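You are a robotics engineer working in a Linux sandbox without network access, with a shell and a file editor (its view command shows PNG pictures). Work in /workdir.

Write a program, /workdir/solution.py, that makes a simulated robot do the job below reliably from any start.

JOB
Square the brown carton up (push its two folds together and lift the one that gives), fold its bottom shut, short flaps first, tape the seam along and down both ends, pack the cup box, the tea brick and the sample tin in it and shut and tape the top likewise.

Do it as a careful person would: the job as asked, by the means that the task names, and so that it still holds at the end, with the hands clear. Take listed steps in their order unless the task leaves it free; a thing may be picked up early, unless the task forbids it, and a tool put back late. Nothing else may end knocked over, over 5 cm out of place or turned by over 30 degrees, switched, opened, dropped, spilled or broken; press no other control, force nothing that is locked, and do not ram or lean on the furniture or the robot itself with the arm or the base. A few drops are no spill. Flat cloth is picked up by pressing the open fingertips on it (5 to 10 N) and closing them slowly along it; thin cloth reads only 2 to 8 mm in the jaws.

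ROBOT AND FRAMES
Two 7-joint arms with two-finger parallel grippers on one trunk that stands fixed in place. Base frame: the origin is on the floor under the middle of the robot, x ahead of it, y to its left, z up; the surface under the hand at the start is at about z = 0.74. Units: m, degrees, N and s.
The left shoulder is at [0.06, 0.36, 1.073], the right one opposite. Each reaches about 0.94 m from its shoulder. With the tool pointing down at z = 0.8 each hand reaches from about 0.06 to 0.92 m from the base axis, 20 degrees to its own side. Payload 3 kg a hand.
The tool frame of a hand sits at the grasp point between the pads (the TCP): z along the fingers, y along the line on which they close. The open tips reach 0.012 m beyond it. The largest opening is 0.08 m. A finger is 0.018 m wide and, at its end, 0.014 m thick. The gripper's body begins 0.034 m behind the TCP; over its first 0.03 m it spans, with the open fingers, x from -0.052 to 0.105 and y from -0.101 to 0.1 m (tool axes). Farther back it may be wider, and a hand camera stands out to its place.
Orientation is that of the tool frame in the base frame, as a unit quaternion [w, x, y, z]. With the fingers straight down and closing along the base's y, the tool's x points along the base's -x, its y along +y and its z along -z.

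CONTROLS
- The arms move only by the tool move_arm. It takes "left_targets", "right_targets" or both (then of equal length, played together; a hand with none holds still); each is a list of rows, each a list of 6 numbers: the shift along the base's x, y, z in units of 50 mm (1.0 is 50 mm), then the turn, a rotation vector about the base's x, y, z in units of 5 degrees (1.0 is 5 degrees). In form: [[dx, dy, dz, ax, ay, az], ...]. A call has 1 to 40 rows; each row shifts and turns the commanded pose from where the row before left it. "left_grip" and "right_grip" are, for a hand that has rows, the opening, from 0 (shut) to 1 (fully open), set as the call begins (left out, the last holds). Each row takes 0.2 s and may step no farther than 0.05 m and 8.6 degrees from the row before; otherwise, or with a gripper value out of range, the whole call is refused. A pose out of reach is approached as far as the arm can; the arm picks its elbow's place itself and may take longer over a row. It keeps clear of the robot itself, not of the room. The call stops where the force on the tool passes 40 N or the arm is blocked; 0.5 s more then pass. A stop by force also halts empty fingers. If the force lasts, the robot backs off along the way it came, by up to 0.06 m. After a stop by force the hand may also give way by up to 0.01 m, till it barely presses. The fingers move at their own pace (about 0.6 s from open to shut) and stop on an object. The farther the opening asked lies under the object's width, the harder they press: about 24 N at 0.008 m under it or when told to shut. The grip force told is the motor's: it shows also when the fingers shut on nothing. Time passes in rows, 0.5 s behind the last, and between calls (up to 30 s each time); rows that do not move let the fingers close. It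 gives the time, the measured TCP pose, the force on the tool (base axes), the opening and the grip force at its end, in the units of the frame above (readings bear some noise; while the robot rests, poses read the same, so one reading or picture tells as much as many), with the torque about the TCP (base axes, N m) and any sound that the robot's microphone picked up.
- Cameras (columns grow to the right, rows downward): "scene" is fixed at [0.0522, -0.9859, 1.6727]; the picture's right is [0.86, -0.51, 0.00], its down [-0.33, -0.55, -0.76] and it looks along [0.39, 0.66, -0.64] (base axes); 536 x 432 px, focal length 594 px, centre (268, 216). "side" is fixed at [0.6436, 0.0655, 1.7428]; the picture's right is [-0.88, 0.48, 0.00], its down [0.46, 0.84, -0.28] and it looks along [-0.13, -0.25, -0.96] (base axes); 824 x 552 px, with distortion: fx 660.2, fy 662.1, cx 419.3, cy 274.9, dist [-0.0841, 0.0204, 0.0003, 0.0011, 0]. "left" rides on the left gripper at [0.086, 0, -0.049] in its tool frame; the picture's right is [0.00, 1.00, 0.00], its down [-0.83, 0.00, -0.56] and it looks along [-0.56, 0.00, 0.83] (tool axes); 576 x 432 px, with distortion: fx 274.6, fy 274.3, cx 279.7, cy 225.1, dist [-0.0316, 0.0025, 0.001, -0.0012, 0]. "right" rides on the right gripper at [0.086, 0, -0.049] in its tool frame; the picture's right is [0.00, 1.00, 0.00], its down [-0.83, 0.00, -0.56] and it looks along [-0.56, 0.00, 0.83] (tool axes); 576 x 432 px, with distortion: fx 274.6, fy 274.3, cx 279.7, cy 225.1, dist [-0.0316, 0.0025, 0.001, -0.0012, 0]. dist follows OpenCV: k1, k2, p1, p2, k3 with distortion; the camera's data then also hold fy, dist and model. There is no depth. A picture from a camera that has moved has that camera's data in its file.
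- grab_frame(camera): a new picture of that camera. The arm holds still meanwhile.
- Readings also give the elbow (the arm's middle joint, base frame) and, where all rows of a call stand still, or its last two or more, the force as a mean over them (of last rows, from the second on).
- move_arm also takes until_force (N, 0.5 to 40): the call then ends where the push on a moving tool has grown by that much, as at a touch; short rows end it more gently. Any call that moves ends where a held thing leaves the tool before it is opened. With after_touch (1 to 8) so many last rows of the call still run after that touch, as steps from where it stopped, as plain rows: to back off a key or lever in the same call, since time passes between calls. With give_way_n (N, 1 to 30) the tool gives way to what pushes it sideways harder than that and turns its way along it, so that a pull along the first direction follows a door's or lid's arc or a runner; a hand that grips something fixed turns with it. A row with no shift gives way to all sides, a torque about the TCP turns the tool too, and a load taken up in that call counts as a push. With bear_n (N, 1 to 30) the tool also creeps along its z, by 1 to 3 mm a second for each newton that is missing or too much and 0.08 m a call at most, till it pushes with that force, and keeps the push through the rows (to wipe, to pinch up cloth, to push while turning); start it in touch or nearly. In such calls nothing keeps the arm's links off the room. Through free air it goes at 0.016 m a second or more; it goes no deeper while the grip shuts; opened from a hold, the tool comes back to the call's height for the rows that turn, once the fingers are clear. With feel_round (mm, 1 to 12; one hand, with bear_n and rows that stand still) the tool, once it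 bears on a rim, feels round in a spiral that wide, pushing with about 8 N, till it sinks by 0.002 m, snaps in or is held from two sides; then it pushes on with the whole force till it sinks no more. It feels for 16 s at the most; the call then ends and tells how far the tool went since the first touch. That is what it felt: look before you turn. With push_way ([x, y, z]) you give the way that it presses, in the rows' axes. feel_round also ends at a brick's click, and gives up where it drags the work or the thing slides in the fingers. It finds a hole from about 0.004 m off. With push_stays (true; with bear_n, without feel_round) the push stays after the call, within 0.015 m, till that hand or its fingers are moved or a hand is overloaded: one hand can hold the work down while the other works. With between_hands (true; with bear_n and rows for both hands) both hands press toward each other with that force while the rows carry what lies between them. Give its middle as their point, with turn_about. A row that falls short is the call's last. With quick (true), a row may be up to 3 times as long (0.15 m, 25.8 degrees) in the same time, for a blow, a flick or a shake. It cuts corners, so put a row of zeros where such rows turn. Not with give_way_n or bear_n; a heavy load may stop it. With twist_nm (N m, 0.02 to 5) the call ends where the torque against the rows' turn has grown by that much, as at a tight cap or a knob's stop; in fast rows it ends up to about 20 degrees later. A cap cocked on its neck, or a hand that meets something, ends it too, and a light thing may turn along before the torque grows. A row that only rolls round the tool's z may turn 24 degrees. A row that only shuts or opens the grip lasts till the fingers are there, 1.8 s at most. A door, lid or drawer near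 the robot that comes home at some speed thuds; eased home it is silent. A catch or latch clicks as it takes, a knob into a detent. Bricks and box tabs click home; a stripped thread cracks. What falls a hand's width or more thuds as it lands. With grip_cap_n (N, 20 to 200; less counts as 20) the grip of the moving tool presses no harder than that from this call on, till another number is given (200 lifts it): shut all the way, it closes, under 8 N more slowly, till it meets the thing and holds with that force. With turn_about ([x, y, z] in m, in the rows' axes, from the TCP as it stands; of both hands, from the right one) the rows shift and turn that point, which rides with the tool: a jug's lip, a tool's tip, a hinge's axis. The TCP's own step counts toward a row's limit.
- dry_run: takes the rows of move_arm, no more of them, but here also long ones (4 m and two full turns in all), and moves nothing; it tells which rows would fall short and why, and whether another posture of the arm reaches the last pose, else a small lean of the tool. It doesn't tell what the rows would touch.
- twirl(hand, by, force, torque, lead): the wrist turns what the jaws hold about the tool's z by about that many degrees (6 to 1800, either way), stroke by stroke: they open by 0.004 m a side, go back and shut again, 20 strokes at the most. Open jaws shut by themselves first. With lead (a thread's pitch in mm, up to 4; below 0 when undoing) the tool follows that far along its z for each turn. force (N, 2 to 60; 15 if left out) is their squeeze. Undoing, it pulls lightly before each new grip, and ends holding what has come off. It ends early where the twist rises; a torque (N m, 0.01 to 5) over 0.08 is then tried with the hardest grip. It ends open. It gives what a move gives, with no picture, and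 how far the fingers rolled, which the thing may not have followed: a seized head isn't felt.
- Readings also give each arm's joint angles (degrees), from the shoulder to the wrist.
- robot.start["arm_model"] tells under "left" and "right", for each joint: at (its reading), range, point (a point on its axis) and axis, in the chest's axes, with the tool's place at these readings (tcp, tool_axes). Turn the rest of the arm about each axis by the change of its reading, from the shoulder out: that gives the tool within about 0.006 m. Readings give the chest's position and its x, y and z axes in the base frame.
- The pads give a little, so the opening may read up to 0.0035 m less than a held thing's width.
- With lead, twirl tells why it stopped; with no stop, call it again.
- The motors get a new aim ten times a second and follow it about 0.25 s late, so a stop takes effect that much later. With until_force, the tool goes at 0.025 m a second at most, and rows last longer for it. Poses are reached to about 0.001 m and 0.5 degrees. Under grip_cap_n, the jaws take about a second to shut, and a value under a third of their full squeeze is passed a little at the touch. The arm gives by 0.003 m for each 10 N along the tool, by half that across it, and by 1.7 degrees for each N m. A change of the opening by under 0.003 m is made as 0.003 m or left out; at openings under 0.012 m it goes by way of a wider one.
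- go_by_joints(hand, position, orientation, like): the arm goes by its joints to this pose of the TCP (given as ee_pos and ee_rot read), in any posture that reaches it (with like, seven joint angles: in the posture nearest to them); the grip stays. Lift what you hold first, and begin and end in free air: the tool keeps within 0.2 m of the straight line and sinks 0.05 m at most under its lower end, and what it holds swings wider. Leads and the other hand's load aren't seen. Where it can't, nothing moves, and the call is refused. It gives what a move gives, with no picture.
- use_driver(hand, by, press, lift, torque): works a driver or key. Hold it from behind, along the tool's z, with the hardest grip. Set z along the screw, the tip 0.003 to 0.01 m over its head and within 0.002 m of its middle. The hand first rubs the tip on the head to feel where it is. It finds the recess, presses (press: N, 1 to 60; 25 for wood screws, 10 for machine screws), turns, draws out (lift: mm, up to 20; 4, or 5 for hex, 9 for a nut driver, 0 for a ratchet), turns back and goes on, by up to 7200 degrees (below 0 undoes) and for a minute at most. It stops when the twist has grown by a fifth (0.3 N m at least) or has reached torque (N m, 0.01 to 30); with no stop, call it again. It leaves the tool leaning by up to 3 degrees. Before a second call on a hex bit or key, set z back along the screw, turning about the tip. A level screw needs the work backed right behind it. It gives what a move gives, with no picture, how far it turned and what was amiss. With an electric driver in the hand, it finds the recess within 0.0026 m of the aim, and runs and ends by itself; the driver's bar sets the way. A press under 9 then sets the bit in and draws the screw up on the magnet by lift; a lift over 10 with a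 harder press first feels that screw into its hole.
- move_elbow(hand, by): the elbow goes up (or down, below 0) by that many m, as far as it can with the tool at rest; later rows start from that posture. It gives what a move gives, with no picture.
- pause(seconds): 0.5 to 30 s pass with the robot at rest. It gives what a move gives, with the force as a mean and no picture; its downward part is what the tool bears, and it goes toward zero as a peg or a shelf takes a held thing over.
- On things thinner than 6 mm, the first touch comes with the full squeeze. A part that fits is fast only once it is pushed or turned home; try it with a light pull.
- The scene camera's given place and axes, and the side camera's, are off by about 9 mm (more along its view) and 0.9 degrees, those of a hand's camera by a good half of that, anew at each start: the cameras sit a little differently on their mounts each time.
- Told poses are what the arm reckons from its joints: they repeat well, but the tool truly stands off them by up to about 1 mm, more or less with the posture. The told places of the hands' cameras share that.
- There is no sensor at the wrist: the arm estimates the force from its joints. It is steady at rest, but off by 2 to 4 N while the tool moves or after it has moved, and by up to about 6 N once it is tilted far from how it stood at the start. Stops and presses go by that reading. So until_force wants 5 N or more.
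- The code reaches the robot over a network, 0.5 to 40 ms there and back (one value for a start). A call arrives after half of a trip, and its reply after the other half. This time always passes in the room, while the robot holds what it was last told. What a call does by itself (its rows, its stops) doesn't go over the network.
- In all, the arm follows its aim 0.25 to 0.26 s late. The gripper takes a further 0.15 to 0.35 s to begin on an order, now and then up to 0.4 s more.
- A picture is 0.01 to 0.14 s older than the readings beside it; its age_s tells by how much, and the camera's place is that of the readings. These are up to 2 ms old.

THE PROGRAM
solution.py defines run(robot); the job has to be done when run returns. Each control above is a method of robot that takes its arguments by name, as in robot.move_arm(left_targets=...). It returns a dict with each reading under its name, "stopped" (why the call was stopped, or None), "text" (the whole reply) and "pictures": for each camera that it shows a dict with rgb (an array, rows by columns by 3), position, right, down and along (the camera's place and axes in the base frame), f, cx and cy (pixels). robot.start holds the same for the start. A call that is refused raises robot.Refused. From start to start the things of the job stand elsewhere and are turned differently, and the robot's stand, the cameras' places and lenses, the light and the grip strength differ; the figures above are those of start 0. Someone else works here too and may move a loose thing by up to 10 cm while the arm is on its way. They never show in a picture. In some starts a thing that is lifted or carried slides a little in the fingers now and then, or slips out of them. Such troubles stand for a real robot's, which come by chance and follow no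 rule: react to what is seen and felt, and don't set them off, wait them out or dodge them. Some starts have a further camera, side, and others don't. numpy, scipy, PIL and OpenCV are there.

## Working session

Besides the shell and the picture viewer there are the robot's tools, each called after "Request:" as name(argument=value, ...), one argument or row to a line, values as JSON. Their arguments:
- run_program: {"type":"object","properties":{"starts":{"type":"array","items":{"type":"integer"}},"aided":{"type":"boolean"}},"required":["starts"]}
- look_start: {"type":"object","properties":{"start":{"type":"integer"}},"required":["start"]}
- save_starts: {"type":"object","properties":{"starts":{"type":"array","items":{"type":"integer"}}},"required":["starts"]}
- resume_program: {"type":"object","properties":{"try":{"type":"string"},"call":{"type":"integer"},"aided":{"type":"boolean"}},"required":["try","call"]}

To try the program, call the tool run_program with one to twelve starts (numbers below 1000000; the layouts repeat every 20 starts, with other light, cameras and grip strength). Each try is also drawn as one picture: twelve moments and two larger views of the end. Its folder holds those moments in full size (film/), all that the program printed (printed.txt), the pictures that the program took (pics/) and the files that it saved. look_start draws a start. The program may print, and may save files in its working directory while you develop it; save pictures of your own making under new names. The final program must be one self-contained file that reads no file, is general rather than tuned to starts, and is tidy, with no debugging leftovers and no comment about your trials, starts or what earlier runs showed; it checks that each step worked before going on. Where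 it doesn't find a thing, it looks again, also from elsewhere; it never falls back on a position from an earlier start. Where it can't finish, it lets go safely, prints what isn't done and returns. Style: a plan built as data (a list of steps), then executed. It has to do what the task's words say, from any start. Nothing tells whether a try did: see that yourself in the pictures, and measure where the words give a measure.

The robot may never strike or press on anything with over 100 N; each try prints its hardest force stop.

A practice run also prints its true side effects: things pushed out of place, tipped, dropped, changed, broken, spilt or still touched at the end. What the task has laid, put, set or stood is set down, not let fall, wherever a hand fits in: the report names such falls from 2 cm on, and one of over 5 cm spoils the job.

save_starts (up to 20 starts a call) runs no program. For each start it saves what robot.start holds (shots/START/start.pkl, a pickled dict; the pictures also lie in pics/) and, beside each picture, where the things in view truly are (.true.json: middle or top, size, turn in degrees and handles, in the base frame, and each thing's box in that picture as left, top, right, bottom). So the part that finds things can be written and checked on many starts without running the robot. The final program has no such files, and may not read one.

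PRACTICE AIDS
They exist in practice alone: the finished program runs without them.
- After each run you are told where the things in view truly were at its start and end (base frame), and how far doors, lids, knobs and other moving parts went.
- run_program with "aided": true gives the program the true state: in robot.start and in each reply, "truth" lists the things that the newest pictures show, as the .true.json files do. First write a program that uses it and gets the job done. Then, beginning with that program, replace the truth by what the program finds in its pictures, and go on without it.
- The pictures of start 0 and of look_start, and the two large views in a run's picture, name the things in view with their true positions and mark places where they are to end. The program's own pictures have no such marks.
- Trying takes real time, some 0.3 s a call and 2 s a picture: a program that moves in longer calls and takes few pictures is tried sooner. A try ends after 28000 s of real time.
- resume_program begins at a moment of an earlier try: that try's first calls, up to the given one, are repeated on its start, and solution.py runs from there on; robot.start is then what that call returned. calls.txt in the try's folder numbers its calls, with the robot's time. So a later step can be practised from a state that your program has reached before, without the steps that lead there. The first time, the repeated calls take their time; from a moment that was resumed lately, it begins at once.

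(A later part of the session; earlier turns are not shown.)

```bash
cd /workdir && sed -n 1,600p solution.py
```

```text
"""Erects, packs and tapes a carton with two arms.

The job is a list of steps (PLAN, at the end of the file). Each step looks at what it is about to
touch, acts, and looks again to see that it worked. Lengths are in m, angles in degrees, forces in N.
"""
import itertools
from contextlib import suppress
from dataclasses import dataclass, field, replace
from functools import partial

import cv2
import numpy as np
from scipy import ndimage, optimize
from scipy.spatial.transform import Rotation

# ------------------------------------------------------------------------------------ geometry

X, Y, Z = np.eye(3)
HANDS = ('left', 'right')
SIDE = {'left': 1, 'right': -1}
TABLE = 0.74


def vec(*values):
    return np.array(values, float)


def sin(degrees):
    return np.sin(np.radians(degrees))


def cos(degrees):
    return np.cos(np.radians(degrees))


def unit(v):
    return np.asarray(v, float) / np.linalg.norm(v)


def heading(yaw):
    return vec(cos(yaw), sin(yaw), 0)


def yaw_of(v):
    return float(np.degrees(np.arctan2(v[1], v[0])))


def wrap(angle, period=360):
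    return (angle + period / 2) % period - period / 2


def turn(axis, degrees):
    return Rotation.from_rotvec(unit(axis) * np.radians(degrees)).as_matrix()


def at_height(p, z):
    return vec(p[0], p[1], z)


def tool(fingers, camera):
    """Orientation of a hand whose fingers point along `fingers`, with its camera toward `camera`."""
    z = unit(fingers)
    x = unit(camera - z * (camera @ z))
    return np.column_stack([x, np.cross(z, x), z])


def leaning(outward, lean):
    """Orientation of a hand that leans from the vertical toward `outward`, camera on that side."""
    return tool(-(outward * sin(lean) + Z * cos(lean)), outward)


class Failed(Exception):
    """A step could not be done."""


# ---------------------------------------------------------------------------------------- arms


class Slipped(Failed):
    """What a hand held has left it."""

    def __init__(self, name):
        super().__init__(f'the {name} slipped out of the fingers')
        self.name = name


def shoulder(hand):
    return vec(0.06, 0.36 * SIDE[hand], 1.073)


def bearing(hand, place):
    return yaw_of(place - shoulder(hand))


def wrist_roll(hand, place, rot):
    """About what the last joint reads with a downward hand in this pose. Its range is 164 to either side of -45."""
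    return wrap(SIDE[hand] * (yaw_of(-rot[:, 0]) - bearing(hand, place)) + 45) - 45


class Arms:
    """Moves the hands through poses (place, rotation matrix) and keeps the latest readings."""

    def __init__(self, robot):
        self.robot = robot
        self.reply = robot.start
        self.aim = {hand: self.pose(hand) for hand in HANDS}
        self.load = None            # (hand, name, width) of the thing that is being carried

    def pose(self, hand):
        w, *xyz = self.reply[hand + '_ee_rot']
        return vec(*self.reply[hand + '_ee_pos']), Rotation.from_quat([*xyz, w]).as_matrix()

    def force(self, hand):
        return vec(*self.reply[hand + '_wrist_force'])

    def opening(self, hand):
        return self.reply[hand + '_grip_width']

    def unwound(self, paths):
        """The paths, with a stop put first where a downward hand has to turn the way round that its wrist allows."""
        stops, widest = {}, 0
        for hand, path in paths.items():
            places, rots = zip(self.aim[hand], path[0])
            rolls = [SIDE[hand] * wrist_roll(hand, place, rot) + bearing(hand, place) for place, rot in zip(places, rots)]
            stops[hand] = np.mean(places, axis=0), leaning(-heading(np.mean(rolls)), 0)
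            widest = max(widest, np.ptp(rolls) * all(rot[2, 2] < -0.5 for rot in rots))
        return {hand: [stops[hand], *path] for hand, path in paths.items()} if widest > 150 else paths

    def rows(self, paths, step, swing):
        """The rows for move_arm that lead each hand through its poses, in step with the other."""
        rows = {hand: [] for hand in paths}
        for poses in zip(*paths.values()):
            legs = {}
            for hand, (place, rot) in zip(paths, poses):
                last_place, last_rot = self.aim[hand]
                legs[hand] = place - last_place, Rotation.from_matrix(rot @ last_rot.T).as_rotvec(degrees=True)
                self.aim[hand] = place, rot
            count = max(max(np.linalg.norm(shift) / step, np.linalg.norm(spin) / swing) for shift, spin in legs.values())
            count = max(1, int(np.ceil(count - 1e-6)))
            for hand, (shift, spin) in legs.items():
                rows[hand] += [(np.r_[shift / 0.05, spin / 5] / count).tolist()] * count
        return rows

    def move(self, paths, grip=None, step=0.04, swing=7.5, slack=0.008, **options):
        """Moves along `paths` ({hand: poses}). Tells whether the move ended at a touch that was asked for."""
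        rows = self.rows(self.unwound(paths), step, swing)
        if grip is not None:
            options.update({hand + '_grip': float(np.clip(grip / 0.08, 0, 1)) for hand in paths})
        for first in range(0, max(map(len, rows.values())), 40):
            targets = {hand + '_targets': part[first:first + 40] for hand, part in rows.items()}
            self.reply = self.robot.move_arm(**targets, **options)
            if self.reply['stopped']:
                break
        stopped = self.reply['stopped'] or ''
        astray = []
        for hand in paths:
            (place, rot), (aim_place, aim_rot) = self.pose(hand), self.aim[hand]
            off = np.linalg.norm(place - aim_place) + 0.1 * Rotation.from_matrix(rot @ aim_rot.T).magnitude()
            if stopped or 'bear_n' in options:
                self.aim[hand] = place, rot
            elif off > slack + np.linalg.norm(self.force(hand)) / 1500 and np.abs(rows[hand]).max() > 1e-6:
                self.aim[hand] = place, rot
                astray.append(hand)
        if self.load and ('left the' in stopped or self.opening(self.load[0]) < self.load[2] / 2):
            (_, name, _), self.load = self.load, None
            raise Slipped(name)
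        if astray or (stopped and 'until_force' not in options):
            raise Failed(stopped or f'the {astray[0]} hand fell short of its aim')
        return bool(stopped)

    def persist(self, paths, **options):
        """Moves to one pose for each hand, and goes on when the card's jolt against a hand has stopped it."""
        for _ in range(2):
            with suppress(Failed):
                return self.move(paths, **options)
        return self.move(paths, **options)

    def feel_to(self, hand, place, rot, trouble):
        """Lowers the hand slowly to a pose that should be free, and gives up at a touch."""
        if self.go(hand, place, rot, step=0.005, until_force=12):
            raise Failed(trouble)

    def both(self, pose_of, waypoints, **options):
        """Moves both hands; pose_of(side, *waypoint) is a hand's pose, with side 1 left and -1 right."""
        return self.move({hand: [pose_of(SIDE[hand], *point) for point in waypoints] for hand in HANDS}, **options)

    def go(self, hand, place, rot=None, **options):
        return self.move({hand: [(place, self.aim[hand][1] if rot is None else rot)]}, **options)

    def shift(self, hand, offset, **options):
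        return self.go(hand, self.aim[hand][0] + offset, **options)

    def grip(self, hand, opening, force=200):
        self.move({hand: [self.aim[hand]] * 3}, grip=opening, grip_cap_n=force)

    def grasp(self, hand, name, width):
        self.grip(hand, 0)
        self.wait(0.5)
        if abs(self.opening(hand) - width) > 0.002 + width / 10:
            raise Failed(f'the {name} is not in the fingers')
        self.load = hand, name, width

    def let_go(self, gap=0.012):
        (hand, _, width), self.load = self.load, None
        self.grip(hand, width + gap)

    def wait(self, seconds):
        self.reply = self.robot.pause(seconds=seconds)

    def relax(self, hand):
        """Brings the elbow back upright, if it has wandered, with the hand staying where it is."""
        joints = self.reply[hand + '_joint angles']
        if np.linalg.norm(self.pose(hand)[0] - self.aim[hand][0]) > 0.0025:
            self.aim[hand] = self.pose(hand)
        if abs(joints[2]) < 15 and abs(joints[4]) < 45:
            return
        place, rot = self.aim[hand]
        x, y, z, w = Rotation.from_matrix(rot).as_quat().tolist()
        upright = [-SIDE[hand] * bearing(hand, place), 5, 0, 105, 0, 65, wrist_roll(hand, place, rot)]
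        try:
            self.reply = self.robot.go_by_joints(hand=hand, position=place.tolist(), orientation=[w, x, y, z], like=upright)
        except self.robot.Refused:
            return
        self.aim[hand] = self.pose(hand)


# ------------------------------------------------------------------------------------- cameras

CAMERA_PLACE = vec(0.086, 0, -0.049)
CAMERA_AXES = np.column_stack([Y, unit([-0.826, 0, -0.5636]), unit([-0.5636, 0, 0.826])])
FINGERTIPS = np.array([[-0.0073, -0.0493, 0.006], [-0.0073, 0.0493, 0.006]])
FINGER_HULL = [(x, y, z) for x in (-0.013, 0.013)
               for y, z in ((-0.004, 0.015), (0.017, 0.015), (-0.004, -0.04), (0.04, -0.04))]

# A colour is a stretch in the plane of log(R/G) and log(B/G), the tolerance around it,
# and its range of log(G), all relative to the grey of the table.
COLOURS = {
    'table': ((0, 0), (0, 0), 0.07, -0.75, 0.33),
    'card': ((0.21, -0.31), (0.33, -0.50), 0.16, -2.0, 0.6),
    'tape': ((0.38, -0.66), (0.50, -0.85), 0.14, -1.5, 0.6),
    'red': ((0.65, -0.08), (1.1, -0.08), 0.25, -1.8, 0.4),
    'red or tape': ((0.5, -0.8), (0.9, -0.2), 0.45, -2.2, 0.6),
    'blue': ((-0.25, 0.35), (-0.65, 0.7), 0.2, -2.0, 0.3),
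    'green': ((-0.27, -0.17), (-0.7, -0.3), 0.16, -2.4, 0.1),
    'deep green': ((-0.32, -0.24), (-0.6, -0.3), 0.085, -2.4, 0.1),
    'cream': ((0.085, -0.18), (0.05, -0.225), 0.08, -1.3, 1.0),
    'lit cream': ((0.085, -0.18), (0.085, -0.18), 0.07, -0.25, 1.0),
}


def aim_camera(eye, target, down):
    """Hand pose that puts its camera at `eye`, looking at `target`, with `down` toward the fingers."""
    along = unit(target - eye)
    down = unit(down - along * (down @ along))
    rot = np.column_stack([np.cross(down, along), down, along]) @ CAMERA_AXES.T
    return eye - rot @ CAMERA_PLACE, rot


class View:
    """An undistorted picture of a hand camera, and the place it was taken from."""

    def __init__(self, picture, opening):
        self.lens = np.array([[picture['f'], 0, picture['cx']],
                              [0, picture.get('fy', picture['f']), picture['cy']], [0, 0, 1]])
        raw = np.ascontiguousarray(picture['rgb'])
        self.rgb = cv2.undistort(raw, self.lens, np.array(picture.get('dist', np.zeros(5)), float))
        self.told_eye = np.array(picture['position'], float)
        self.told_axes = Rotation.from_matrix(
            np.column_stack([picture['right'], picture['down'], picture['along']])).as_matrix()
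        self.correct(np.zeros(6))
        self.clear = np.full(raw.shape[:2], 1, np.uint8)
        self.opening = opening
        self.tint = self.light = None

    def correct(self, error):
        """Applies the camera's mounting error: a shift and a rotation vector in its own axes."""
        self.eye = self.told_eye + self.told_axes @ error[:3]
        self.axes = self.told_axes @ Rotation.from_rotvec(error[3:]).as_matrix()
        return self

    def develop(self, error, grey):
        """Corrects the place, takes the colours relative to the table's grey and masks the fingers."""
        self.correct(error)
        level = np.log(cv2.GaussianBlur(self.rgb.astype(np.float32), (0, 0), 0.7) + 8) - grey.astype(np.float32)
        self.light = level[..., 1]
        self.tint = np.dstack([level[..., 0] - self.light, level[..., 2] - self.light])
        for side in (1, -1):
            finger = [(x, side * (self.opening / 2 + y), z) for x, y, z in FINGER_HULL]
            self.hide(self.from_hand(np.array(finger)))
        return self

    def hide(self, points):
        cv2.fillConvexPoly(self.clear, cv2.convexHull(self.project(points).astype(np.int32)), 0)

    def colour(self, name):
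        """How much each pixel is of one of the COLOURS, from 0 to 1."""
        first, last, tolerance, darkest, brightest = COLOURS[name]
        span = np.subtract(last, first).astype(np.float32)
        offset = self.tint - np.float32(first)
        along = np.clip(offset @ span / (span @ span + 1e-9), 0, 1)
        miss = np.linalg.norm(offset - along[..., None] * span, axis=2) / tolerance
        lit = np.minimum(self.light - darkest, brightest - self.light) / 0.1
        return np.clip(1.5 - miss, 0, 1) * np.clip(0.5 + lit, 0, 1)

    def mask(self, colours):
        """Where the first of these colours is, and the others close by it."""
        main = self.colour(colours[0])
        near = cv2.dilate(main, np.ones((21, 21), np.uint8))
        return np.max([main] + [np.minimum(self.colour(name), near) for name in colours[1:]], axis=0)

    def sample(self, image, points):
        """Values of `image` at the points' pixels, and whether these are in view."""
        pixels = self.project(points).astype(np.float32).reshape(-1, points.shape[-2], 2)
        values = cv2.remap(image, pixels, None, cv2.INTER_LINEAR)
        seen = cv2.remap(self.clear, pixels, None, cv2.INTER_NEAREST)
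        return values.reshape(points.shape[:-1]), seen.reshape(points.shape[:-1]) > 0

    def from_hand(self, points):
        """Base coordinates of points given in the frame of the hand that carries the camera."""
        return self.told_eye + (points - CAMERA_PLACE) @ CAMERA_AXES @ self.told_axes.T

    def project(self, points):
        p = (np.asarray(points) - self.eye) @ self.axes @ self.lens.T
        return p[..., :2] / np.maximum(p[..., 2:], 1e-3)

    def rays(self, pixels):
        pixels = np.asarray(pixels, float)
        return np.insert(pixels, 2, 1, axis=-1) @ np.linalg.inv(self.lens).T @ self.axes.T

    def on_plane(self, pixels, z):
        rays = self.rays(pixels)
        return self.eye + rays * (z - self.eye[2]) / np.minimum(rays[..., 2:], -1e-3)


def table_grey(views):
    """The logarithm of the table's colour as one camera sees it."""
    levels = []
    for view in views:
        pixels = np.dstack(np.meshgrid(np.arange(0, view.rgb.shape[1], 4), np.arange(0, 300, 4)))
        level = np.log(view.rgb[pixels[..., 1], pixels[..., 0]] + 8.0)
        spot = view.on_plane(pixels, TABLE)
        middle = (np.abs(spot[..., 0] - 0.48) < 0.14) & (np.abs(spot[..., 1] + 0.1) < 0.5)
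        levels.append(level[middle & (np.ptp(level, axis=2) < 0.25)])
    return np.median(np.vstack(levels), axis=0)


def fingertip_pixels(views):
    """Centres of the two black fingertips, which alone stay dark in all of the views."""
    grey = np.max([cv2.cvtColor(v.rgb, cv2.COLOR_RGB2GRAY) for v in views], axis=0)
    centres = []
    for col, row in views[0].project(views[0].from_hand(FINGERTIPS)).astype(int):
        top, left = max(row - 70, 0), max(col - 70, 0)
        window = grey[top:row + 70, left:col + 70]
        dark = window < 0.55 * np.percentile(window, 6) + 0.45 * np.percentile(window, 45)
        labels, count = ndimage.label(ndimage.binary_opening(dark, iterations=4))
        sizes = ndimage.sum_labels(dark, labels, range(1, count + 1))
        centres.append(vec(*ndimage.center_of_mass(labels == 1 + np.argmax(sizes))[::-1]) + (left, top))
    return np.array(centres)


def mounting_error(views):
    """The camera's error on its mount, from the fingertips and from features seen in several views."""
    sift = cv2.SIFT_create(contrastThreshold=0.02, enable_precise_upscale=True)
    features = [sift.detectAndCompute(cv2.cvtColor(v.rgb, cv2.COLOR_RGB2GRAY), None) for v in views]
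    pairs = []
    for (a, (keys_a, desc_a)), (b, (keys_b, desc_b)) in itertools.combinations(zip(views, features), 2):
        good = [m for m, n in cv2.BFMatcher().knnMatch(desc_a, desc_b, k=2) if m.distance < 0.8 * n.distance]
        pix_a = np.array([keys_a[m.queryIdx].pt for m in good]).reshape(-1, 2)
        pix_b = np.array([keys_b[m.trainIdx].pt for m in good]).reshape(-1, 2)
        moved = np.linalg.norm(pix_a - pix_b, axis=1) > 4
        pairs.append((a, b, pix_a[moved], pix_b[moved]))
    tips = fingertip_pixels(views)
    spread = vec(0.004, 0.004, 0.004, 0.008, 0.008, 0.008)

    def epipolar_misses():
        out = []
        for a, b, pix_a, pix_b in pairs:
            base, ray_a, ray_b = b.eye - a.eye, a.rays(pix_a), b.rays(pix_b)
            line_a, line_b = np.cross(ray_b, base) @ a.axes, np.cross(base, ray_a) @ b.axes
            norm = np.sqrt((line_a[:, :2] ** 2 + line_b[:, :2] ** 2).sum(1))
            out.append((np.cross(base, ray_a) * ray_b).sum(1) / norm * a.lens[0, 0])
        return np.concatenate(out)

    def residuals(scaled, keep, gate):
        for view in views:
            view.correct(scaled * spread)
        misses = epipolar_misses()[keep]
        softened = misses / np.sqrt(1 + (3 * misses / gate) ** 2)
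        tip_misses = views[0].project(views[0].from_hand(FINGERTIPS)) - tips
        return np.r_[softened, 3 * tip_misses.ravel(), 0.5 * scaled]

    scaled = np.zeros(6)
    for gate in (15, 5, 2):
        keep = np.abs(epipolar_misses()) < gate
        scaled = optimize.least_squares(residuals, scaled, args=(keep, gate)).x
    return scaled * spread


# ----------------------------------------------------------------------------- shapes of things

LENGTH, WIDTH = 0.204, 0.144        # of the carton, between the middles of its walls
WALL, FLAP, CARD = 0.111, 0.071, 0.0035
GOODS = {'cup box': (0.1, 0.054, 0.044), 'tea brick': (0.09, 0.052, 0.026), 'sample tin': (0.055, 0.055, 0.044)}
GUN_REEL = vec(-0.106, 0.0605, 0)   # the gun's frame: roller at 0, x toward the nose, y up in use
GUN_MIDDLE = 0.029                  # the height of its middle plane as it lies


def block(xs, ys, zs):
    return np.array(list(itertools.product(xs, ys, zs)), float)


GUN_HANDLE = block((-0.294, -0.165), (0.0234, 0.0446), (-0.0125, 0.0145))


def cylinder(radius, zs, centre=(0, 0)):
    return np.array([(centre[0] + radius * cos(a), centre[1] + radius * sin(a), z)
                     for a in range(0, 360, 15) for z in zs])


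@dataclass
class Thing:
    """Something on the table. `form(*joints)` lists its convex parts, in its own frame."""
    form: callable
    colours: tuple
    period: int = 360               # its looks repeat after this turn
    joints: tuple = ()
    slack: tuple = ()               # how far each joint may be from its expected value
    bulk: tuple = ()                # further parts, which are not of its colours
    screens: tuple = ()             # such parts that may hide its outline
    mark: tuple = ()                # a narrower colour, which tells it from things that look alike
    size: tuple = ()
    roll: int = 0                   # about its length: 180 upside down, 90 or -90 on edge
    x: float = 0.0
    y: float = 0.0
    yaw: float = 0.0
    quality: float = 0.0

    @property
    def place(self):
        return vec(self.x, self.y, TABLE)

    def placed(self, parts):
        rot = turn(Z, self.yaw)
        return [part @ rot.T + self.place for part in parts]

    def parts(self, whole=False):
        return self.placed([*self.form(*self.joints), *(self.bulk + self.screens if whole else ())])

    def moved(self, place, yaw):
        return replace(self, x=place[0], y=place[1], yaw=yaw)


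def flat_carton():
    """The flat carton. Its x points to the fold that gives, its y to the top flaps."""
    parts = [block((-0.1695, 0.1695), (-0.0555, 0.0555), (0.002, 0.011)),
             block((-0.1673, 0.1673), (-0.125, 0.125), (0.002, 0.011))]
    for part in parts:
        part[1::2, 2] += 0.02 * part[1::2, 0]
    return Thing(lambda: parts, ('card',), 180)


def lying_tube(angle):
    """The carton on its front wall, turned like the flat one. `angle` is how far its side walls have risen."""
    def form(angle):
        lean = vec(cos(angle), 0, sin(angle)) * WIDTH
        front = block((-LENGTH / 2, LENGTH / 2), (-0.125, 0.125), (0,)) - lean * X / 2
        return [np.vstack([front, front + lean + Z * CARD])]
    return Thing(form, ('card',), 180, (angle,), (15,))


def box(length, width, height, short=None, long=None):
    """The carton as a box. Its upper flaps, if given, lean inward from upright by these angles."""
    def form(shear, *angles):
        x, y = length / 2 - 0.0027, width / 2 - 0.0027     # its corners are open by the card's thickness
        parts = [block((-x, x), (-y, y), (0, height))]
        for out, angle in zip((Y, -Y, X, -X), angles):
            along = np.cross(Z, out)
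            hinge = out * (LENGTH if out[0] else WIDTH) / 2 + Z * (height - (0.004 if out[0] else 0))
            tip = hinge + FLAP * (Z * cos(angle) - out * sin(angle))
            half = along * ((WIDTH if out[0] else LENGTH) / 2 - 0.004)
            parts.append(np.array([hinge + half, hinge - half, tip + half, tip - half]))
        return [part + np.outer(part[:, 1], X) * sin(shear) for part in parts]

    angles = (() if long is None else (long, long)) + (() if short is None else (short, short))
    return Thing(form, ('card', 'tape'), 180, (0, *angles), (3, *[20] * len(angles)),
                 size=(length, width, height))


def good(name, size):
    """One of the goods, lying so that it has this length, width and height."""
    length, width, height = size
    if name != 'sample tin':
        body = block((-length / 2, length / 2), (-width / 2, width / 2), (0, height))
    elif length == width:
        body = cylinder(width / 2, (0, height))
    else:
        body = cylinder(height / 2, (-width / 2, width / 2)) @ turn(X, 90).T + Z * height / 2
    colours = {'sample tin': ('green', 'cream'), 'cup box': ('blue',), 'tea brick': ('cream',)}[name]
    return Thing(lambda: [body], colours, 180, mark=('deep green',) if 'green' in colours else (), size=size)


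def gun():
    """The tape gun, lying right side up and known by its red handle and hub."""
    parts = [GUN_HANDLE + Z * GUN_MIDDLE, cylinder(0.0363, (0.0543,), GUN_REEL)]
    rest = np.vstack([cylinder(0.056, (0, 0.058), GUN_REEL), cylinder(0.014, (0, 0.058)),
                      block((-0.18, -0.01), (0.015, 0.04), (0, 0.058))])
    return Thing(lambda: parts, ('red',), bulk=(rest,))


def fallen_gun(roll):
    """The tape gun's reel, roller, handle and grey side plate, at rest after a roll about its length."""
    reel, roller = cylinder(0.054, (-0.025, 0.025), GUN_REEL), cylinder(0.013, (-0.025, 0.025))
    plate = np.insert([(-0.184, 0.015), (-0.184, 0.079), (-0.075, 0.079), (0.013, 0.003), (0, -0.013)], 2, -GUN_MIDDLE, axis=1)
    rot = turn(Y, {90: -7, -90: -21.5}.get(roll, 0)) @ turn(X, roll)
    floor = Z * ((reel @ rot.T)[:, 2].min() - 0.004 * (roll > -90))
    *parts, plate = [part @ rot.T - floor for part in (reel, roller, GUN_HANDLE, plate)]
    return Thing(lambda: parts, ('red or tape',), screens=(plate,), roll=roll)


# ------------------------------------------------------------------------------- finding things

CELL = 0.004
GRID = np.dstack(np.meshgrid(np.arange(0.12, 0.96, CELL), np.arange(-0.9, 0.7, CELL), indexing='ij'))


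def near(place, radius):
    return np.linalg.norm(GRID - place[:2], axis=2) < radius


def paint(shape, polygons, origin):
    """A map of that shape on which the convex hulls of the polygons are set."""
    image = np.zeros(shape, np.uint8)
    for points in polygons:
        cells = (np.asarray(points)[:, :2] - origin)[:, ::-1] / CELL
        cv2.fillConvexPoly(image, cv2.convexHull(np.round(cells * 8).astype(np.int32)), 1, shift=3)
    return image


def plan_view(views, images, z):
    """The mean of the views' images on the level plane at z, and how many of them see each cell."""
    samples = [view.sample(image, np.insert(GRID, 2, z, axis=2)) for view, image in zip(views, images)]
    count = sum(seen.astype(np.float32) for _, seen in samples)
    return sum(values * seen for values, seen in samples) / np.maximum(count, 1), count


def guesses(views, masks, thing, allowed, count=4):
    """The likeliest poses of the thing, by matching its ground plan to the views."""
    heights = np.vstack(thing.form(*thing.joints))[:, 2]
    seen, _ = plan_view(views, masks, TABLE + min(heights.max(), 0.05))
    reach = int(np.linalg.norm(np.vstack(thing.form(*thing.joints))[:, :2], axis=1).max() / CELL) + 6
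    best, best_yaw = np.full(seen.shape, -1.0), np.zeros(seen.shape)
    for yaw in range(0, thing.period, 6):
        laid = thing.moved((0, 0), yaw)
        inside, hidden = (paint((2 * reach + 1,) * 2, parts, -reach * CELL)
                          for parts in (laid.parts(), laid.placed(thing.screens if thing.roll else ())))
        inside[hidden > 0] = 0
        around = cv2.dilate(inside, np.ones((9, 9), np.uint8)) - inside
        kernel = inside / inside.sum() - 0.6 * around / around.sum()
        score = cv2.filter2D(seen, -1, kernel, borderType=cv2.BORDER_CONSTANT)
        best_yaw[score > best] = yaw
        best = np.maximum(best, score)
    best[~allowed] = -1
    poses = []
    while len(poses) < count and best.max() > 0.15:
        cell = np.unravel_index(best.argmax(), best.shape)
        poses.append(thing.moved(GRID[cell], best_yaw[cell]))
        best[np.linalg.norm(GRID - GRID[cell], axis=2) < 0.025] = -1
    return poses


def outline(view, thing):
    """Points on the silhouette, as weights on the parts' corners, and its outward normals there."""
    parts = thing.parts()
    screens = [cv2.convexHull(view.project(part).astype(np.float32)) for part in thing.placed(thing.screens)]
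    corners = view.project(np.vstack(parts))
    starts = np.cumsum([0] + [len(part) for part in parts])
    hulls = [a + cv2.convexHull(corners[a:b].astype(np.float32), returnPoints=False).ravel()
             for a, b in zip(starts, starts[1:])]
    weights, normals = [], []
    for hull in hulls:
        others = screens + [corners[other].astype(np.float32) for other in hulls if other is not hull]
        for a, b in zip(hull, np.roll(hull, -1)):
            edge = corners[b] - corners[a]
            normal = vec(edge[1], -edge[0]) / (np.linalg.norm(edge) + 1e-9)
            count = int(min(np.linalg.norm(edge) / 6 + 0.7, 40))
            for share in (np.arange(count) + 0.5) / max(count, 1):
                beyond = tuple(corners[a] + share * edge + 3 * normal)
                if all(cv2.pointPolygonTest(other, beyond, False) < 0 for other in others):
                    row = np.zeros(len(corners))
                    row[a], row[b] = 1 - share, share
                    weights.append(row)
                    normals.append(normal)
    return np.reshape(weights, (-1, len(corners))), np.reshape(normals, (-1, 2))


def edges(view, mask, thing, reach):
    """For the silhouette's points in view: weights, normals, the nearest edge's pixel, its contrast."""
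    weights, normals = outline(view, thing)
    pixels = view.project(weights @ np.vstack(thing.parts()))
    offsets = np.arange(-reach - 3, reach + 4)
```

```bash
cd /workdir && sed -n 600,1180p solution.py
```

```text
    offsets = np.arange(-reach - 3, reach + 4)
    probes = (pixels[:, None] + normals[:, None] * offsets[:, None]).astype(np.float32)
    if not len(probes):
        return weights, normals, pixels, np.zeros(0)
    profile = cv2.remap(mask, probes, None, cv2.INTER_LINEAR)
    in_view = cv2.remap(view.clear, probes, None, cv2.INTER_NEAREST)[:, reach:reach + 7].all(axis=1)
    windows = np.lib.stride_tricks.sliding_window_view(profile, 7, axis=1)
    contrast = (windows[..., :3] - windows[..., 4:]).mean(axis=2)
    pick = np.argmax(contrast - 0.2 * np.abs(offsets[3:-3]) / reach, axis=1)
    rows = np.arange(len(pick))
    falls = np.maximum(-np.diff(windows[rows, pick], axis=1), 0)
    offset = pick - reach + falls @ np.arange(-2.5, 3) / (falls.sum(axis=1) + 1e-6)
    found = pixels + normals * offset[:, None]
    return weights[in_view], normals[in_view], found[in_view], contrast[rows, pick][in_view]


def fit(views, masks, thing):
    """Draws the thing's silhouette onto the edges in the views; its quality is the share that lies on one."""
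    start = np.r_[thing.x, thing.y, thing.yaw, thing.joints]
    scale = np.r_[0.03, 0.03, 15, thing.slack]

    def posed(change):
        x, y, yaw, *joints = start + change * scale
        return replace(thing, x=x, y=y, yaw=yaw, joints=tuple(joints))

    def misses(change, matches):
        corners = np.vstack(posed(change).parts())
        return np.concatenate([((view.project(weights @ corners) - found) * normals).sum(axis=1)
                               for view, (weights, normals, found, _) in zip(views, matches)])

    change = np.zeros(len(start))
    for reach in (20, 14, 9, 5, 3):
        matches = [edges(view, mask, posed(change), reach) for view, mask in zip(views, masks)]
        strong = np.concatenate([contrast for *_, contrast in matches]) > 0.35
        if strong.sum() < max(8, 3 * len(views)):
            return replace(thing, quality=0)
        change = optimize.least_squares(lambda c: np.r_[misses(c, matches)[strong], 2 * c], change,
                                        loss='soft_l1', f_scale=reach / 5, max_nfev=8).x
    on_edge = strong & (np.abs(misses(change, matches)) < 2.5)
    return replace(posed(change), quality=on_edge.sum() / (len(on_edge) + 5))


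def locate(views, variants, allowed, expected=None):
    """The variant and pose that suit the views best, looked for on the allowed cells; or None."""
    mark, colours = variants[0].mark, variants[0].colours
    masks = [view.mask(colours) for view in views]
    marked = [view.mask(mark + colours) for view in views] if mark else masks
    starts = [guess for thing in variants for guess in guesses(views, marked, thing, allowed)]
    if expected is not None:
        starts = [replace(guess, yaw=expected.yaw + wrap(guess.yaw - expected.yaw, 180) * own)
                  for guess in starts for own in (0, 1)]
        starts += [thing.moved(expected.place, expected.yaw) for thing in variants]
    return max((fit(views, masks, start) for start in starts), key=lambda thing: thing.quality, default=None)


def printed_end_first(views, flat):
    """The flat carton, turned so that its x points to the end that bears the red print."""
    spots = np.dstack(np.meshgrid(np.arange(0, 0.15, 0.002), np.arange(-0.03, 0.03, 0.002), 0.012)).reshape(1, -1, 3)

    def redness(yaw):
        samples = [view.sample(view.tint.sum(axis=2), spots @ turn(Z, yaw).T + flat.place) for view in views]
        values = np.concatenate([values[seen] for values, seen in samples])
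        return np.percentile(values, 93) - np.median(values) if len(values) > 300 else 0.06

    return replace(flat, yaw=wrap(max((flat.yaw, flat.yaw + 180), key=redness)))


def bare_table(views, things):
    """The cells of the table that are empty but for these things."""
    looks = []
    for view in views:
        slope = np.hypot(*np.gradient(cv2.GaussianBlur(view.light, (0, 0), 1.0)))
        looks.append(cv2.GaussianBlur(view.colour('table'), (0, 0), 1.0) * np.clip(2 - slope / 0.03, 0, 1))
        for part in [part for thing in things for part in thing.parts(whole=True)]:
            middle = part.mean(axis=0)
            view.hide(part + 0.008 * np.sign(part - middle))
    bare, count = plan_view(views, looks, TABLE)
    covered = paint(bare.shape, [part for thing in things for part in thing.parts(whole=True)], GRID[0, 0])
    distance = CELL * ndimage.distance_transform_edt(covered == 0)
    covered = (distance < 0.012) | (distance < 0.05) & (count < 2)
    bare = ndimage.binary_opening((bare > 0.55) & (count > 0) | covered, np.ones((5, 5)))
    labels, _ = ndimage.label(bare)
    return labels == np.bincount(labels[bare]).argmax()


# ------------------------------------------------------------------------- sharing out the table

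# Rectangles (xs, ys) around a spot, which the carton and the hands sweep low over the table.
WORK_ZONE = [((-0.13, 0.18), (-0.27, 0.235)), ((-0.035, 0.035), (0, 0.285))]
TAPING_ZONE = [((-0.1, 0.19), (-0.16, 0.13))]
HAND_ZONE = [((-0.045, 0.045), (-0.11, 0.11))]
CAMERA_ZONE = [((-0.062, 0.115), (-0.035, 0.035))]
FLAT_FROM_WORK = vec(0, -0.047, 0)  # squaring up brings the carton's middle back by this

# The outermost low points of an open hand, in its own frame.
HAND_POINTS = np.vstack([block((-0.009, 0.009), (-0.05, -0.036, 0.036, 0.05), (0.012,)),
                         block((-0.025, 0.025), (-0.101, -0.07, 0.07, 0.101), (-0.036,)),
                         block((0.105,), (-0.02, 0.02), (-0.034,)), block((-0.052,), (-0.02, 0.02), (-0.047,))])


def cover(polygons):
    return paint(GRID.shape[:2], polygons, GRID[0, 0]) > 0


def ground_plans(things):
    return cover([part for thing in things for part in thing.parts(whole=True)])


def look_up(chart, points):
    return ndimage.map_coordinates(chart, np.moveaxis((points[..., :2] - GRID[0, 0]) / CELL, -1, 0),
                                   order=1, mode='nearest')


def rectangles(zone, place=np.zeros(3), yaw=0):
    return [block(xs, ys, (0,)) @ turn(Z, yaw).T + place for xs, ys in zone]


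def overlap(chart, polygons):
    """For each cell, the area in which the polygons, put there, would overlap the chart's cells."""
    reach = int(np.abs(np.vstack(polygons)[:, :2]).max() / CELL) + 2
    kernel = paint((2 * reach + 1,) * 2, polygons, -reach * CELL).astype(np.float32)
    return np.round(cv2.filter2D(chart.astype(np.float32), -1, kernel, borderType=cv2.BORDER_REPLICATE)) * CELL ** 2


def cheapest(cost):
    return vec(*GRID[np.unravel_index(cost.argmin(), cost.shape)], TABLE)


class Table:
    """What stands on the table and stays there."""

    def __init__(self, bare):
        bare = ~ndimage.binary_propagation(ndimage.binary_erosion(~bare, np.ones((5, 5))), mask=~bare)     # without shadows' edges
        self.edge = float(np.median(GRID[bare.argmax(axis=0), 0, 0][bare.any(axis=0)]))
        self.taken = ~bare & (GRID[..., 0] > self.edge + 0.015)
        wide = ndimage.grey_closing(ndimage.grey_opening(self.taken.astype(np.uint8), 21), 21)
        depth = CELL * ndimage.distance_transform_edt(wide)
        self.heights = np.where(self.taken, np.maximum(2 * depth, 0.055), 0)      # what is wide may be tall

    def clash(self, place, rot, others):
        """How deep an open hand in this pose would reach into anything."""
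        heights = self.heights
        for part in [part for thing in others for part in thing.parts(whole=True)]:
            heights = np.maximum(heights, cover([part]) * (part[:, 2].max() - TABLE))
        points = HAND_POINTS @ rot.T + place
        return max(0, (look_up(ndimage.maximum_filter(heights, 3), points) - (points[:, 2] - TABLE)).max())

    def drag_way(self, flat, goal, others):
        """Poses (x, y, yaw) that lead the flat carton to its goal with the most room on the way."""
        taken = self.taken | ground_plans(others)
        room = CELL * (ndimage.distance_transform_edt(~taken) - ndimage.distance_transform_edt(taken))
        rim = np.array([complex(x, y) for x in np.linspace(-0.17, 0.17, 18) for y in np.linspace(-0.125, 0.125, 13)
                        if abs(x) > 0.169 or abs(y) > 0.124])
        start = vec(flat.x, flat.y, flat.yaw)
        whole = vec(goal.x - flat.x, goal.y - flat.y, wrap(goal.yaw - flat.yaw))
        ways = []
        for share, dx, dy, turns in itertools.product((0, 0.5, 1), (0, -0.03, -0.06, -0.09), (0, -0.04, 0.04),
                                                      ((0, 1), (0.5, 0.5), (0, 0), (1, 1))):
            stops = [start, *(start + whole * (share, share, done) + (dx, dy, 0) for done in turns), start + whole]
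            steps = [int(np.abs((b - a) / (0.012, 0.012, 4)).max()) + 1 for a, b in zip(stops, stops[1:])]
            way = np.vstack([start] + [np.linspace(a, b, n + 1)[1:] for a, b, n in zip(stops, stops[1:], steps)])
            points = (way[:, :1] + 1j * way[:, 1:2]) + rim * np.exp(1j * np.radians(way[:, 2:]))
            tight = np.maximum(0.015 - look_up(room, np.dstack([points.real, points.imag])).min(axis=1), 0)
            overhang = max(0, max(self.edge + 0.08, 0.37) - way[:, 0].min())
            ways.append((len(way) + 100 * tight.sum() + 3000 * (tight.max() + overhang), way))
        return min(ways, key=lambda entry: entry[0])[1]


@dataclass
class Layout:
    work: np.ndarray                # where the carton is folded, rolled and packed
    taping: np.ndarray
    flat: Thing                     # the flat carton, lying ready
    needed: np.ndarray              # the cells that the goods have to keep off


def parking_place(table, needed, thing, others):
    """The thing, moved to the nearest place off the needed cells where fingers fit round it; or None."""
    def fingers(other):
        return [((-0.016, 0.016), (-other.size[1] / 2 - 0.028, other.size[1] / 2 + 0.028))]

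    body = [((-thing.size[0] / 2 - 0.008, thing.size[0] / 2 + 0.008), (-thing.size[1] / 2 - 0.006, thing.size[1] / 2 + 0.006))]
    solid = table.taken | ground_plans(others)
    reserved = cover([part for other in others if other.size and not other.joints and not (needed & ground_plans([other])).any()
                      for part in rectangles(fingers(other), other.place, other.yaw)])
    barred = solid | needed | reserved | (GRID[..., 0] < table.edge + 0.01)
    crowded = ndimage.gaussian_filter(solid.astype(np.float32), 0.03 / CELL)
    options = []
    for yaw in (0, 90):
        fits = (overlap(barred, rectangles(body, yaw=yaw)) + overlap(solid, rectangles(fingers(thing), yaw=yaw)) == 0)
        fits &= (np.abs(GRID[..., 0] - 0.55) < 0.2) & (np.abs(GRID[..., 1] - 0.22) < 0.2)
        cramped = 0.1 * crowded + 100 * overlap(table.heights > 0.06, rectangles(HAND_ZONE, yaw=yaw))
        cost = np.where(fits, np.linalg.norm(GRID - thing.place[:2], axis=2) + cramped, np.inf)
        options.append((cost.min() + abs(wrap(yaw - thing.yaw, 180)) / 3000, thing.moved(cheapest(cost), yaw)))
    cost, parked = min(options, key=lambda option: option[0])
    return parked if cost < np.inf else None


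def in_the_way(things, needed):
    """Names of the goods that lie on needed cells, the largest first."""
    return [name for name in GOODS if (needed & ground_plans([things[name]])).any()]


def lay_out(table, things):
    """Chooses the spots for the work: within easy reach, clear of what stays, with few goods to move."""
    x, y = GRID[..., 0], GRID[..., 1]
    fixed = table.taken | ground_plans([things['tape gun']])
    cost = 3000 * overlap(fixed, rectangles(WORK_ZONE)) + 30 * np.abs(x - 0.5) + 8 * np.abs(y + 0.05)
    cost += sum(0.3 * (overlap(ground_plans([things[name]]), rectangles(WORK_ZONE)) > 0) for name in GOODS)
    cost[(x < max(0.42, table.edge + 0.12)) | (x > 0.54) | (y < -0.2) | (y > 0.06)] = np.inf
    while cost.min() < np.inf:
        work = cheapest(cost)
        cost[near(work, 0.015)] = np.inf
        taping_cost = 3000 * overlap(table.taken, rectangles(TAPING_ZONE)) + 30 * np.abs(x - 0.49) + 15 * np.abs(y + 0.03)
        taping_cost[(x < max(0.425, table.edge + 0.1)) | (np.abs(y - work[1] - 0.03) > 0.075)] = np.inf
        taping = cheapest(taping_cost)
        flat = things['carton'].moved(work + FLAT_FROM_WORK, -90)
        way = table.drag_way(things['carton'], flat, [things['tape gun']])
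        swept = ndimage.binary_dilation(ground_plans([flat.moved(pose, pose[2]) for pose in way]), iterations=3)
        needed = swept | cover(rectangles(WORK_ZONE, work) + rectangles(TAPING_ZONE, taping))
        trial = dict(things)
        for name in in_the_way(things, needed):
            trial[name] = parking_place(table, needed, trial.pop(name), [t for t in trial.values() if t])
        if all(trial.values()):
            return Layout(work, taping, flat, needed)
    raise Failed('the table has no room for the work')


# ------------------------------------------------------------------------------------- looking

OUTER = (LENGTH + CARD, WIDTH + CARD)
HIGH, LOW = 0.182, 0.113            # the long flaps' hinges: standing on the top flaps, and on the bottom

# Views of the table for the left hand, mirrored for the right: eye, target, the picture's down.
SURVEY = [((0.33, 0.42, 1.25), (0.52, 0.38, TABLE), (1, 0, 0)),
          ((0.32, 0.24, 1.20), (0.55, 0.15, TABLE), (1, 0, 0)),
          ((0.50, 0.48, 1.20), (0.55, 0.22, TABLE), (0, -1, 0)),
          ((0.64, 0.36, 1.22), (0.52, 0.25, TABLE), (-1, -1, 0))]
SURVEY_SHIFTS = [(0, 0, 0), (0.05, -0.05, -0.05), (-0.02, 0.1, 0.02)]


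@dataclass
class Job:
    """The arms, and all that has been found out so far."""
    arms: Arms
    optics: dict = field(default_factory=dict)      # hand: mounting error, the table's grey
    things: dict = field(default_factory=dict)      # name: the thing as last seen or moved
    table: Table = None
    layout: Layout = None
    gun_rest: Thing = None
    tours: int = 0
    bare_halves: list = field(default_factory=list)     # of the seam, as last seen

    @property
    def carton(self):
        return self.things['carton']

    def others(self, name):
        return [thing for key, thing in self.things.items() if key != name]

    def picture(self, hand):
        return View(self.arms.robot.grab_frame(camera=hand)['pictures'][hand], self.arms.opening(hand))

    def look(self, hand):
        return self.picture(hand).develop(*self.optics[hand])


def tour(job):
    """Pictures of the table from all of the viewpoints, for each hand. Each tour is shifted against the last."""
    shift = vec(*SURVEY_SHIFTS[job.tours % len(SURVEY_SHIFTS)])
    job.tours += 1

    def pose(side, eye, target, down):
        return aim_camera(*(v * (1, side, 1) for v in (eye + shift, target + shift * (1, 1, 0), vec(*down))))

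    views = {hand: [] for hand in HANDS}
    for viewpoint in SURVEY:
        job.arms.both(pose, [viewpoint], grip=0.08, slack=0.05)
        for hand in HANDS:
            views[hand].append(job.picture(hand))
    return views


def survey(job):
    """Calibrates the hand cameras, finds the five things and maps the table."""
    views = tour(job)
    for hand in HANDS:
        job.optics[hand] = mounting_error(views[hand]), table_grey(views[hand])
    views = [view.develop(*job.optics[hand]) for hand in HANDS for view in views[hand]]
    wanted = {'carton': [flat_carton()], 'tape gun': [gun()], **{n: [good(n, size)] for n, size in GOODS.items()}}
    for name, variants in wanted.items():
        found = locate(views, variants, near(vec(0.5, -0.1), 0.75))
        if found is None or found.quality < 0.55:
            raise Failed(f'the {name} was not found')
        job.things[name] = found
    job.things['carton'] = printed_end_first(views, job.carton)
    job.gun_rest = replace(job.things['tape gun'])
    job.table = Table(bare_table(views, list(job.things.values())))
    job.layout = lay_out(job.table, job.things)


def stand_by(job, nudge=0.0):
    """Puts the open hands high to the left and right of the carton, their cameras on it."""
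    middle = vec(np.clip(job.carton.x, 0.4, 0.6), np.clip(job.carton.y, -0.2, 0.12), 0.83)

    def pose(side):
        return aim_camera(middle + vec(0.03 + nudge, side * 0.28, 0.39), middle, -Y * side)

    job.arms.both(pose, [()], grip=0.08, slack=0.05)
    for hand in HANDS:
        job.arms.relax(hand)


def see_carton(job, *variants):
    """Finds the carton, in one of these shapes, around the place where it is expected."""
    for nudge in (0, -0.12, 0.06):
        stand_by(job, nudge)
        views = [job.look(hand) for hand in HANDS]
        found = locate(views, variants, near(job.carton.place, 0.16), job.carton)
        if found is not None and found.quality > 0.55:
            job.things['carton'] = found
            return views
    raise Failed('the carton is not as it should be')


def expect_carton(job, place, yaw):
    job.things['carton'] = job.carton.moved(place, yaw)


def carton_is(job, shape, yaw):
    """Looks whether the carton has taken this shape and turn, or still has the shape last seen."""
    def kind(thing):
        return thing.size, len(thing.joints)

    see_carton(job, shape, job.carton)
    return (kind(job.carton) == kind(shape) and abs(wrap(job.carton.yaw - yaw, shape.period)) < 12
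            and np.abs(np.subtract(job.carton.joints, shape.joints)).max() < 22)


# ------------------------------------------------------------------------------------- the goods


def see_thing(job, name, hand, find, hover):
    """Brings the hand over the thing till it is seen to lie where the hand waits for it.

    find(job) looks for it when it is lost; hover(thing) gives the hand's pose a little above the grip."""
    arms = job.arms
    for _ in range(6):
        if job.things[name].quality == 0:
            find(job)
        last = job.things[name]
        place, rot = hover(last)
        if np.linalg.norm(arms.aim[hand][0] - place) > 0.04:
            arms.go(hand, at_height(place, max(place[2] + 0.06, min(arms.aim[hand][0][2], 1.0))), rot)
        arms.go(hand, place, rot, grip=0.08)
        found = locate([job.look(hand)], [last], near(last.place, 0.12), last)
        if found is None or found.quality < 0.5:
            arms.go(hand, at_height(place, 1.05))
            last.quality = 0
            continue
        job.things[name] = found
        if np.linalg.norm(found.place - last.place) < 0.012:
            return found
    raise Failed(f'the {name} could not be made out')


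def search(job, name, variants):
    """Looks over the whole table for a thing that is not where it was expected."""
    views = [view.develop(*job.optics[hand]) for hand, taken in tour(job).items() for view in taken]
    for view in views:
        pixels = np.dstack(np.indices(view.clear.shape)[::-1])
        view.clear[look_up(job.table.heights, view.on_plane(pixels, TABLE + 0.01)) > 0.03] = 0
        for part in [part for thing in job.others(name) for part in thing.parts(whole=True)]:
            view.hide(part)
    reach, overhang, least = (0.47, 0, 0.45) if name in GOODS else (0.2, 0.15, 0.3)
    found = locate(views, variants, (job.table.heights <= overhang) & (GRID[..., 1] < reach))
    if found is None or found.quality < least:
        raise Failed(f'the {name} was not found')
    job.things[name] = found


def ways_to_lie(name):
    sizes = {(max(a, b), min(a, b), c) for a, b, c in itertools.permutations(GOODS[name])}
    return [good(name, size) for size in sorted(sizes, key=lambda size: size != GOODS[name])]


def hemmed_in(job, place, rot):
    """Whether a hand that comes down to this pose would meet the open box."""
    hand = cover(rectangles(HAND_ZONE + CAMERA_ZONE, place, yaw_of(rot[:, 0])))
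    return bool(job.carton.size) and (hand & ground_plans([job.carton])).any()


def grip_on_good(job, name, thing, depth, lean=0):
    """The left hand's pose that reaches `depth` below the thing's top and has the most room."""
    place = thing.place + Z * max(thing.size[2] + 0.012 - depth, 0.018)
    upright_tin = name == 'sample tin' and thing.size[0] == thing.size[1]
    yaws = range(-15, 250, 15) if upright_tin else (thing.yaw, thing.yaw + 180)

    def cost(yaw):
        rot = leaning(heading(yaw), lean)
        clash = job.table.clash(place, rot, job.others(name)) + 0.005 * hemmed_in(job, place, rot)
        twisted = max(abs(wrist_roll('left', place, rot) + 45) + 2 * lean - 152, 0)
        return 300 * clash + twisted + abs(wrap(yaw - 90)) / 90

    return place, leaning(heading(min(yaws, key=cost)), lean)


def crowding(job, name, cells):
    """How many of these cells that thing cannot lie on."""
    return (cells & (job.table.taken | ground_plans(job.others(name)) | (GRID[..., 0] < job.table.edge))).sum()


def make_way(job, name, lean):
    """Has the open box at the spot nearest to its own from which it leaves the hand room to take that thing."""
    def in_reach(state):
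        return not hemmed_in(state, *grip_on_good(state, name, job.things[name], 0, lean))

    for shift in sorted(block((0, -0.04, 0.04), np.arange(-4, 3) * 0.04, (0,)), key=np.linalg.norm):
        moved = job.carton.moved(job.layout.work + shift, 0)
        blocked = shift.any() and crowding(job, 'carton', cover(moved.parts()[:1]))
        if not blocked and in_reach(replace(job, things={**job.things, 'carton': moved})):
            have_open_box_at(job, moved.place)
            if in_reach(job):
                return
    raise Failed(f'the hand cannot get at the {name}')


def lay_flat(job, name, thing):
    """Draws a thing that stands on a narrow side over by the fingertips on its top edge, to a side that has room."""
    arms, (_, width, height) = job.arms, thing.size
    top, rot = grip_on_good(job, name, thing, 0)

    def trouble(way):
        landing = ground_plans([thing.moved(thing.place + way * share * height, thing.yaw) for share in (0.8, 1.2)])
        end = top + way * (width / 2 + 0.7 * height) - Z * 0.2 * height
        return crowding(job, name, landing) + 10000 * job.table.clash(end, rot, job.others(name)) + 200 * hemmed_in(job, end, rot)

    way = min((heading(thing.yaw + 90), heading(thing.yaw - 90)), key=trouble)
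    arms.go('left', top + way * (width / 2 - 0.008) + Z * 0.015, rot, grip=0)
    thing.quality = 0
    if arms.shift('left', -Z * 0.02, step=0.002, until_force=6):
        touch, lever = arms.aim['left'][0] - Z * 0.003, Z * height - way * 0.014
        arms.move({'left': [(touch - lever + turn(np.cross(Z, way), angle) @ lever, rot) for angle in range(0, 51, 5)]},
                  step=0.005)


def take_good(job, name, depth, lean=0):
    """Grips one of the goods `depth` below its top and lifts it."""
    arms = job.arms

    def hover(thing):
        place, rot = grip_on_good(job, name, thing, depth, lean)
        if hemmed_in(job, place, rot):
            raise Failed(f'the {name} lies too close to the box')
        return at_height(place, TABLE + max(thing.size[2], 0.044) + 0.045), rot

    thing = see_thing(job, name, 'left', partial(search, name=name, variants=ways_to_lie(name)), hover)
    if thing.size != GOODS[name]:
        lay_flat(job, name, thing)
        raise Failed(f'the {name} had toppled')
    arms.go('left', *hover(thing), grip=thing.size[1] + 0.018)
    arms.feel_to('left', *grip_on_good(job, name, thing, depth, lean), f'the {name} is not where it was seen')
    arms.grasp('left', name, thing.size[1])
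    arms.shift('left', Z * 0.06, step=0.015)


def set_down(job, name, thing):
    """Sets the held one of the goods on the table, to lie like `thing`."""
    arms = job.arms
    place, rot = grip_on_good(job, name, thing, 0.028)
    arms.go('left', at_height(place, max(place[2] + 0.06, arms.aim['left'][0][2])), rot, step=0.025)
    arms.go('left', place + Z * 0.022, step=0.02)
    arms.go('left', place - Z * 0.003, step=0.003, until_force=6)
    arms.let_go()
    arms.go('left', at_height(place, 0.9))
    job.things[name] = thing


def park_goods(job):
    """Sets aside those of the goods that lie where the carton or the hands have to go."""
    for name in in_the_way(job.things, job.layout.needed):
        parked = parking_place(job.table, job.layout.needed, job.things[name], job.others(name))
        if parked is None:
            raise Failed(f'there is no room for the {name}')
        take_good(job, name, 0.028)
        set_down(job, name, parked)


def room_is_made(job):
    return not in_the_way(job.things, job.layout.needed)


def pack(job, name, way):
    """Lowers a thing into the box as far as the hand goes, and lets go.

    `way` lists the hand's stops: how far along from the box's middle, how high, its turn against the box, its lean."""
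    make_way(job, name, lean=way[-1][3])
    arms, carton = job.arms, job.carton

    def pose(along, z, camera, lean):
        return at_height(carton.place + heading(carton.yaw) * along, z), leaning(heading(carton.yaw + camera), lean)

    entry, *inside = [pose(*stop) for stop in way]
    take_good(job, name, 0.012, lean=way[-1][3])
    arms.go('left', at_height(arms.aim['left'][0], 0.965), step=0.025)
    arms.go('left', at_height(entry[0], 0.965), entry[1], step=0.025)
    arms.go('left', *entry, step=0.02)
    arms.move({'left': inside}, step=0.008, swing=4)
    if arms.pose('left')[0][2] > way[-1][1] + 0.013:
        raise Failed('the hand does not get deep enough into the box')
    arms.let_go()
    del job.things[name]
    arms.move({'left': [*inside[-2::-1], entry, (at_height(entry[0], 1.0), entry[1])]}, step=0.02)


def area_shown(job, views, colour, xs, height):
    """The area in which the views show that colour on a level strip across the box."""
    strip = np.dstack(np.meshgrid(np.arange(*xs, 0.002), np.arange(-0.065, 0.065, 0.002), height))
    strip = strip @ turn(Z, job.carton.yaw).T + job.carton.place
    shown = np.max([np.multiply(*view.sample(view.colour(colour), strip)) for view in views], axis=0)
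    return shown.sum() * 0.002 ** 2


def is_packed(job, name, colour):
    """Looks into the box for the thing's colour. Let go in there, it may lie hidden, if it is not on the table."""
    if area_shown(job, see_carton(job, job.carton), colour, (-0.095, 0.095), 0.05) > GOODS[name][0] ** 2 / 6:
        job.things.pop(name, None)
    elif name not in job.things:
        with suppress(Failed):
            search(job, name, ways_to_lie(name))
    return name not in job.things


def goods_are_covered(job):
    """Looks whether the short top flaps hide the goods that lie at the two ends of the box."""
    views = see_carton(job, box(*OUTER, LOW, long=-56))
    return all(area_shown(job, views, colour, xs, LOW) < 0.00015
               for colour in ('blue', 'green') for xs in ((-0.095, -0.045), (0.045, 0.095)))


# ------------------------------------------------------------------------------------ the carton


def lies_ready(job):
    goal = job.layout.flat
    return np.linalg.norm(job.carton.place - goal.place) < 0.015 and abs(wrap(job.carton.yaw - goal.yaw)) < 5


def lay_ready(job):
    """Drags the flat carton under the fingertips to where it is squared, its folds to the left and right."""
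    arms = job.arms
    for _ in range(9):
        job.things['carton'] = printed_end_first(see_carton(job, flat_carton()), job.carton)
        if lies_ready(job):
            return
        flat, goal = job.carton, job.layout.flat
        way = job.table.drag_way(flat, goal, job.others('carton'))
        way = [pose for pose in way if abs(pose[2] - flat.yaw) < 55]
        flip = min((0, 180), key=lambda flip: abs(wrap((flat.yaw + way[-1][2]) / 2 + flip + 125)))

        def pose(x, y, yaw, z):
            return vec(x, y, z) + heading(yaw) * 0.03, leaning(heading(yaw + flip), 0)

        arms.go('right', *pose(*way[0], 0.9))
        arms.go('right', *pose(*way[0], TABLE + 0.033))
        if not arms.go('right', *pose(*way[0], TABLE + 0.012), step=0.002, until_force=6):
            raise Failed('the carton was not felt')
        pressed = arms.aim['right'][0][2] - 0.003
        arms.move({'right': [pose(*point, pressed) for point in way]}, step=0.012, swing=3)
        arms.shift('right', Z * 0.08)
        expect_carton(job, way[-1][:2], way[-1][2])
    raise Failed('the carton does not follow the hand')


# The fold that gives: angle of the side wall, slack for both hands, the pusher's lean, a drop of its grip.
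RISING = [(8, 0, 0, 0), (15, 0.005, 0, 0), (25, 0.004, 0, 0.008), (35, 0.002, 10, 0),
          (45, 0.001, 25, 0), (55, 0, 35, 0), (62, 0, 40, 0), (68, 0, 40, 0)]


def square_up(job):
    """Pushes the two folds together, lifts the one that gives, and bends it past square so that it stays."""
```

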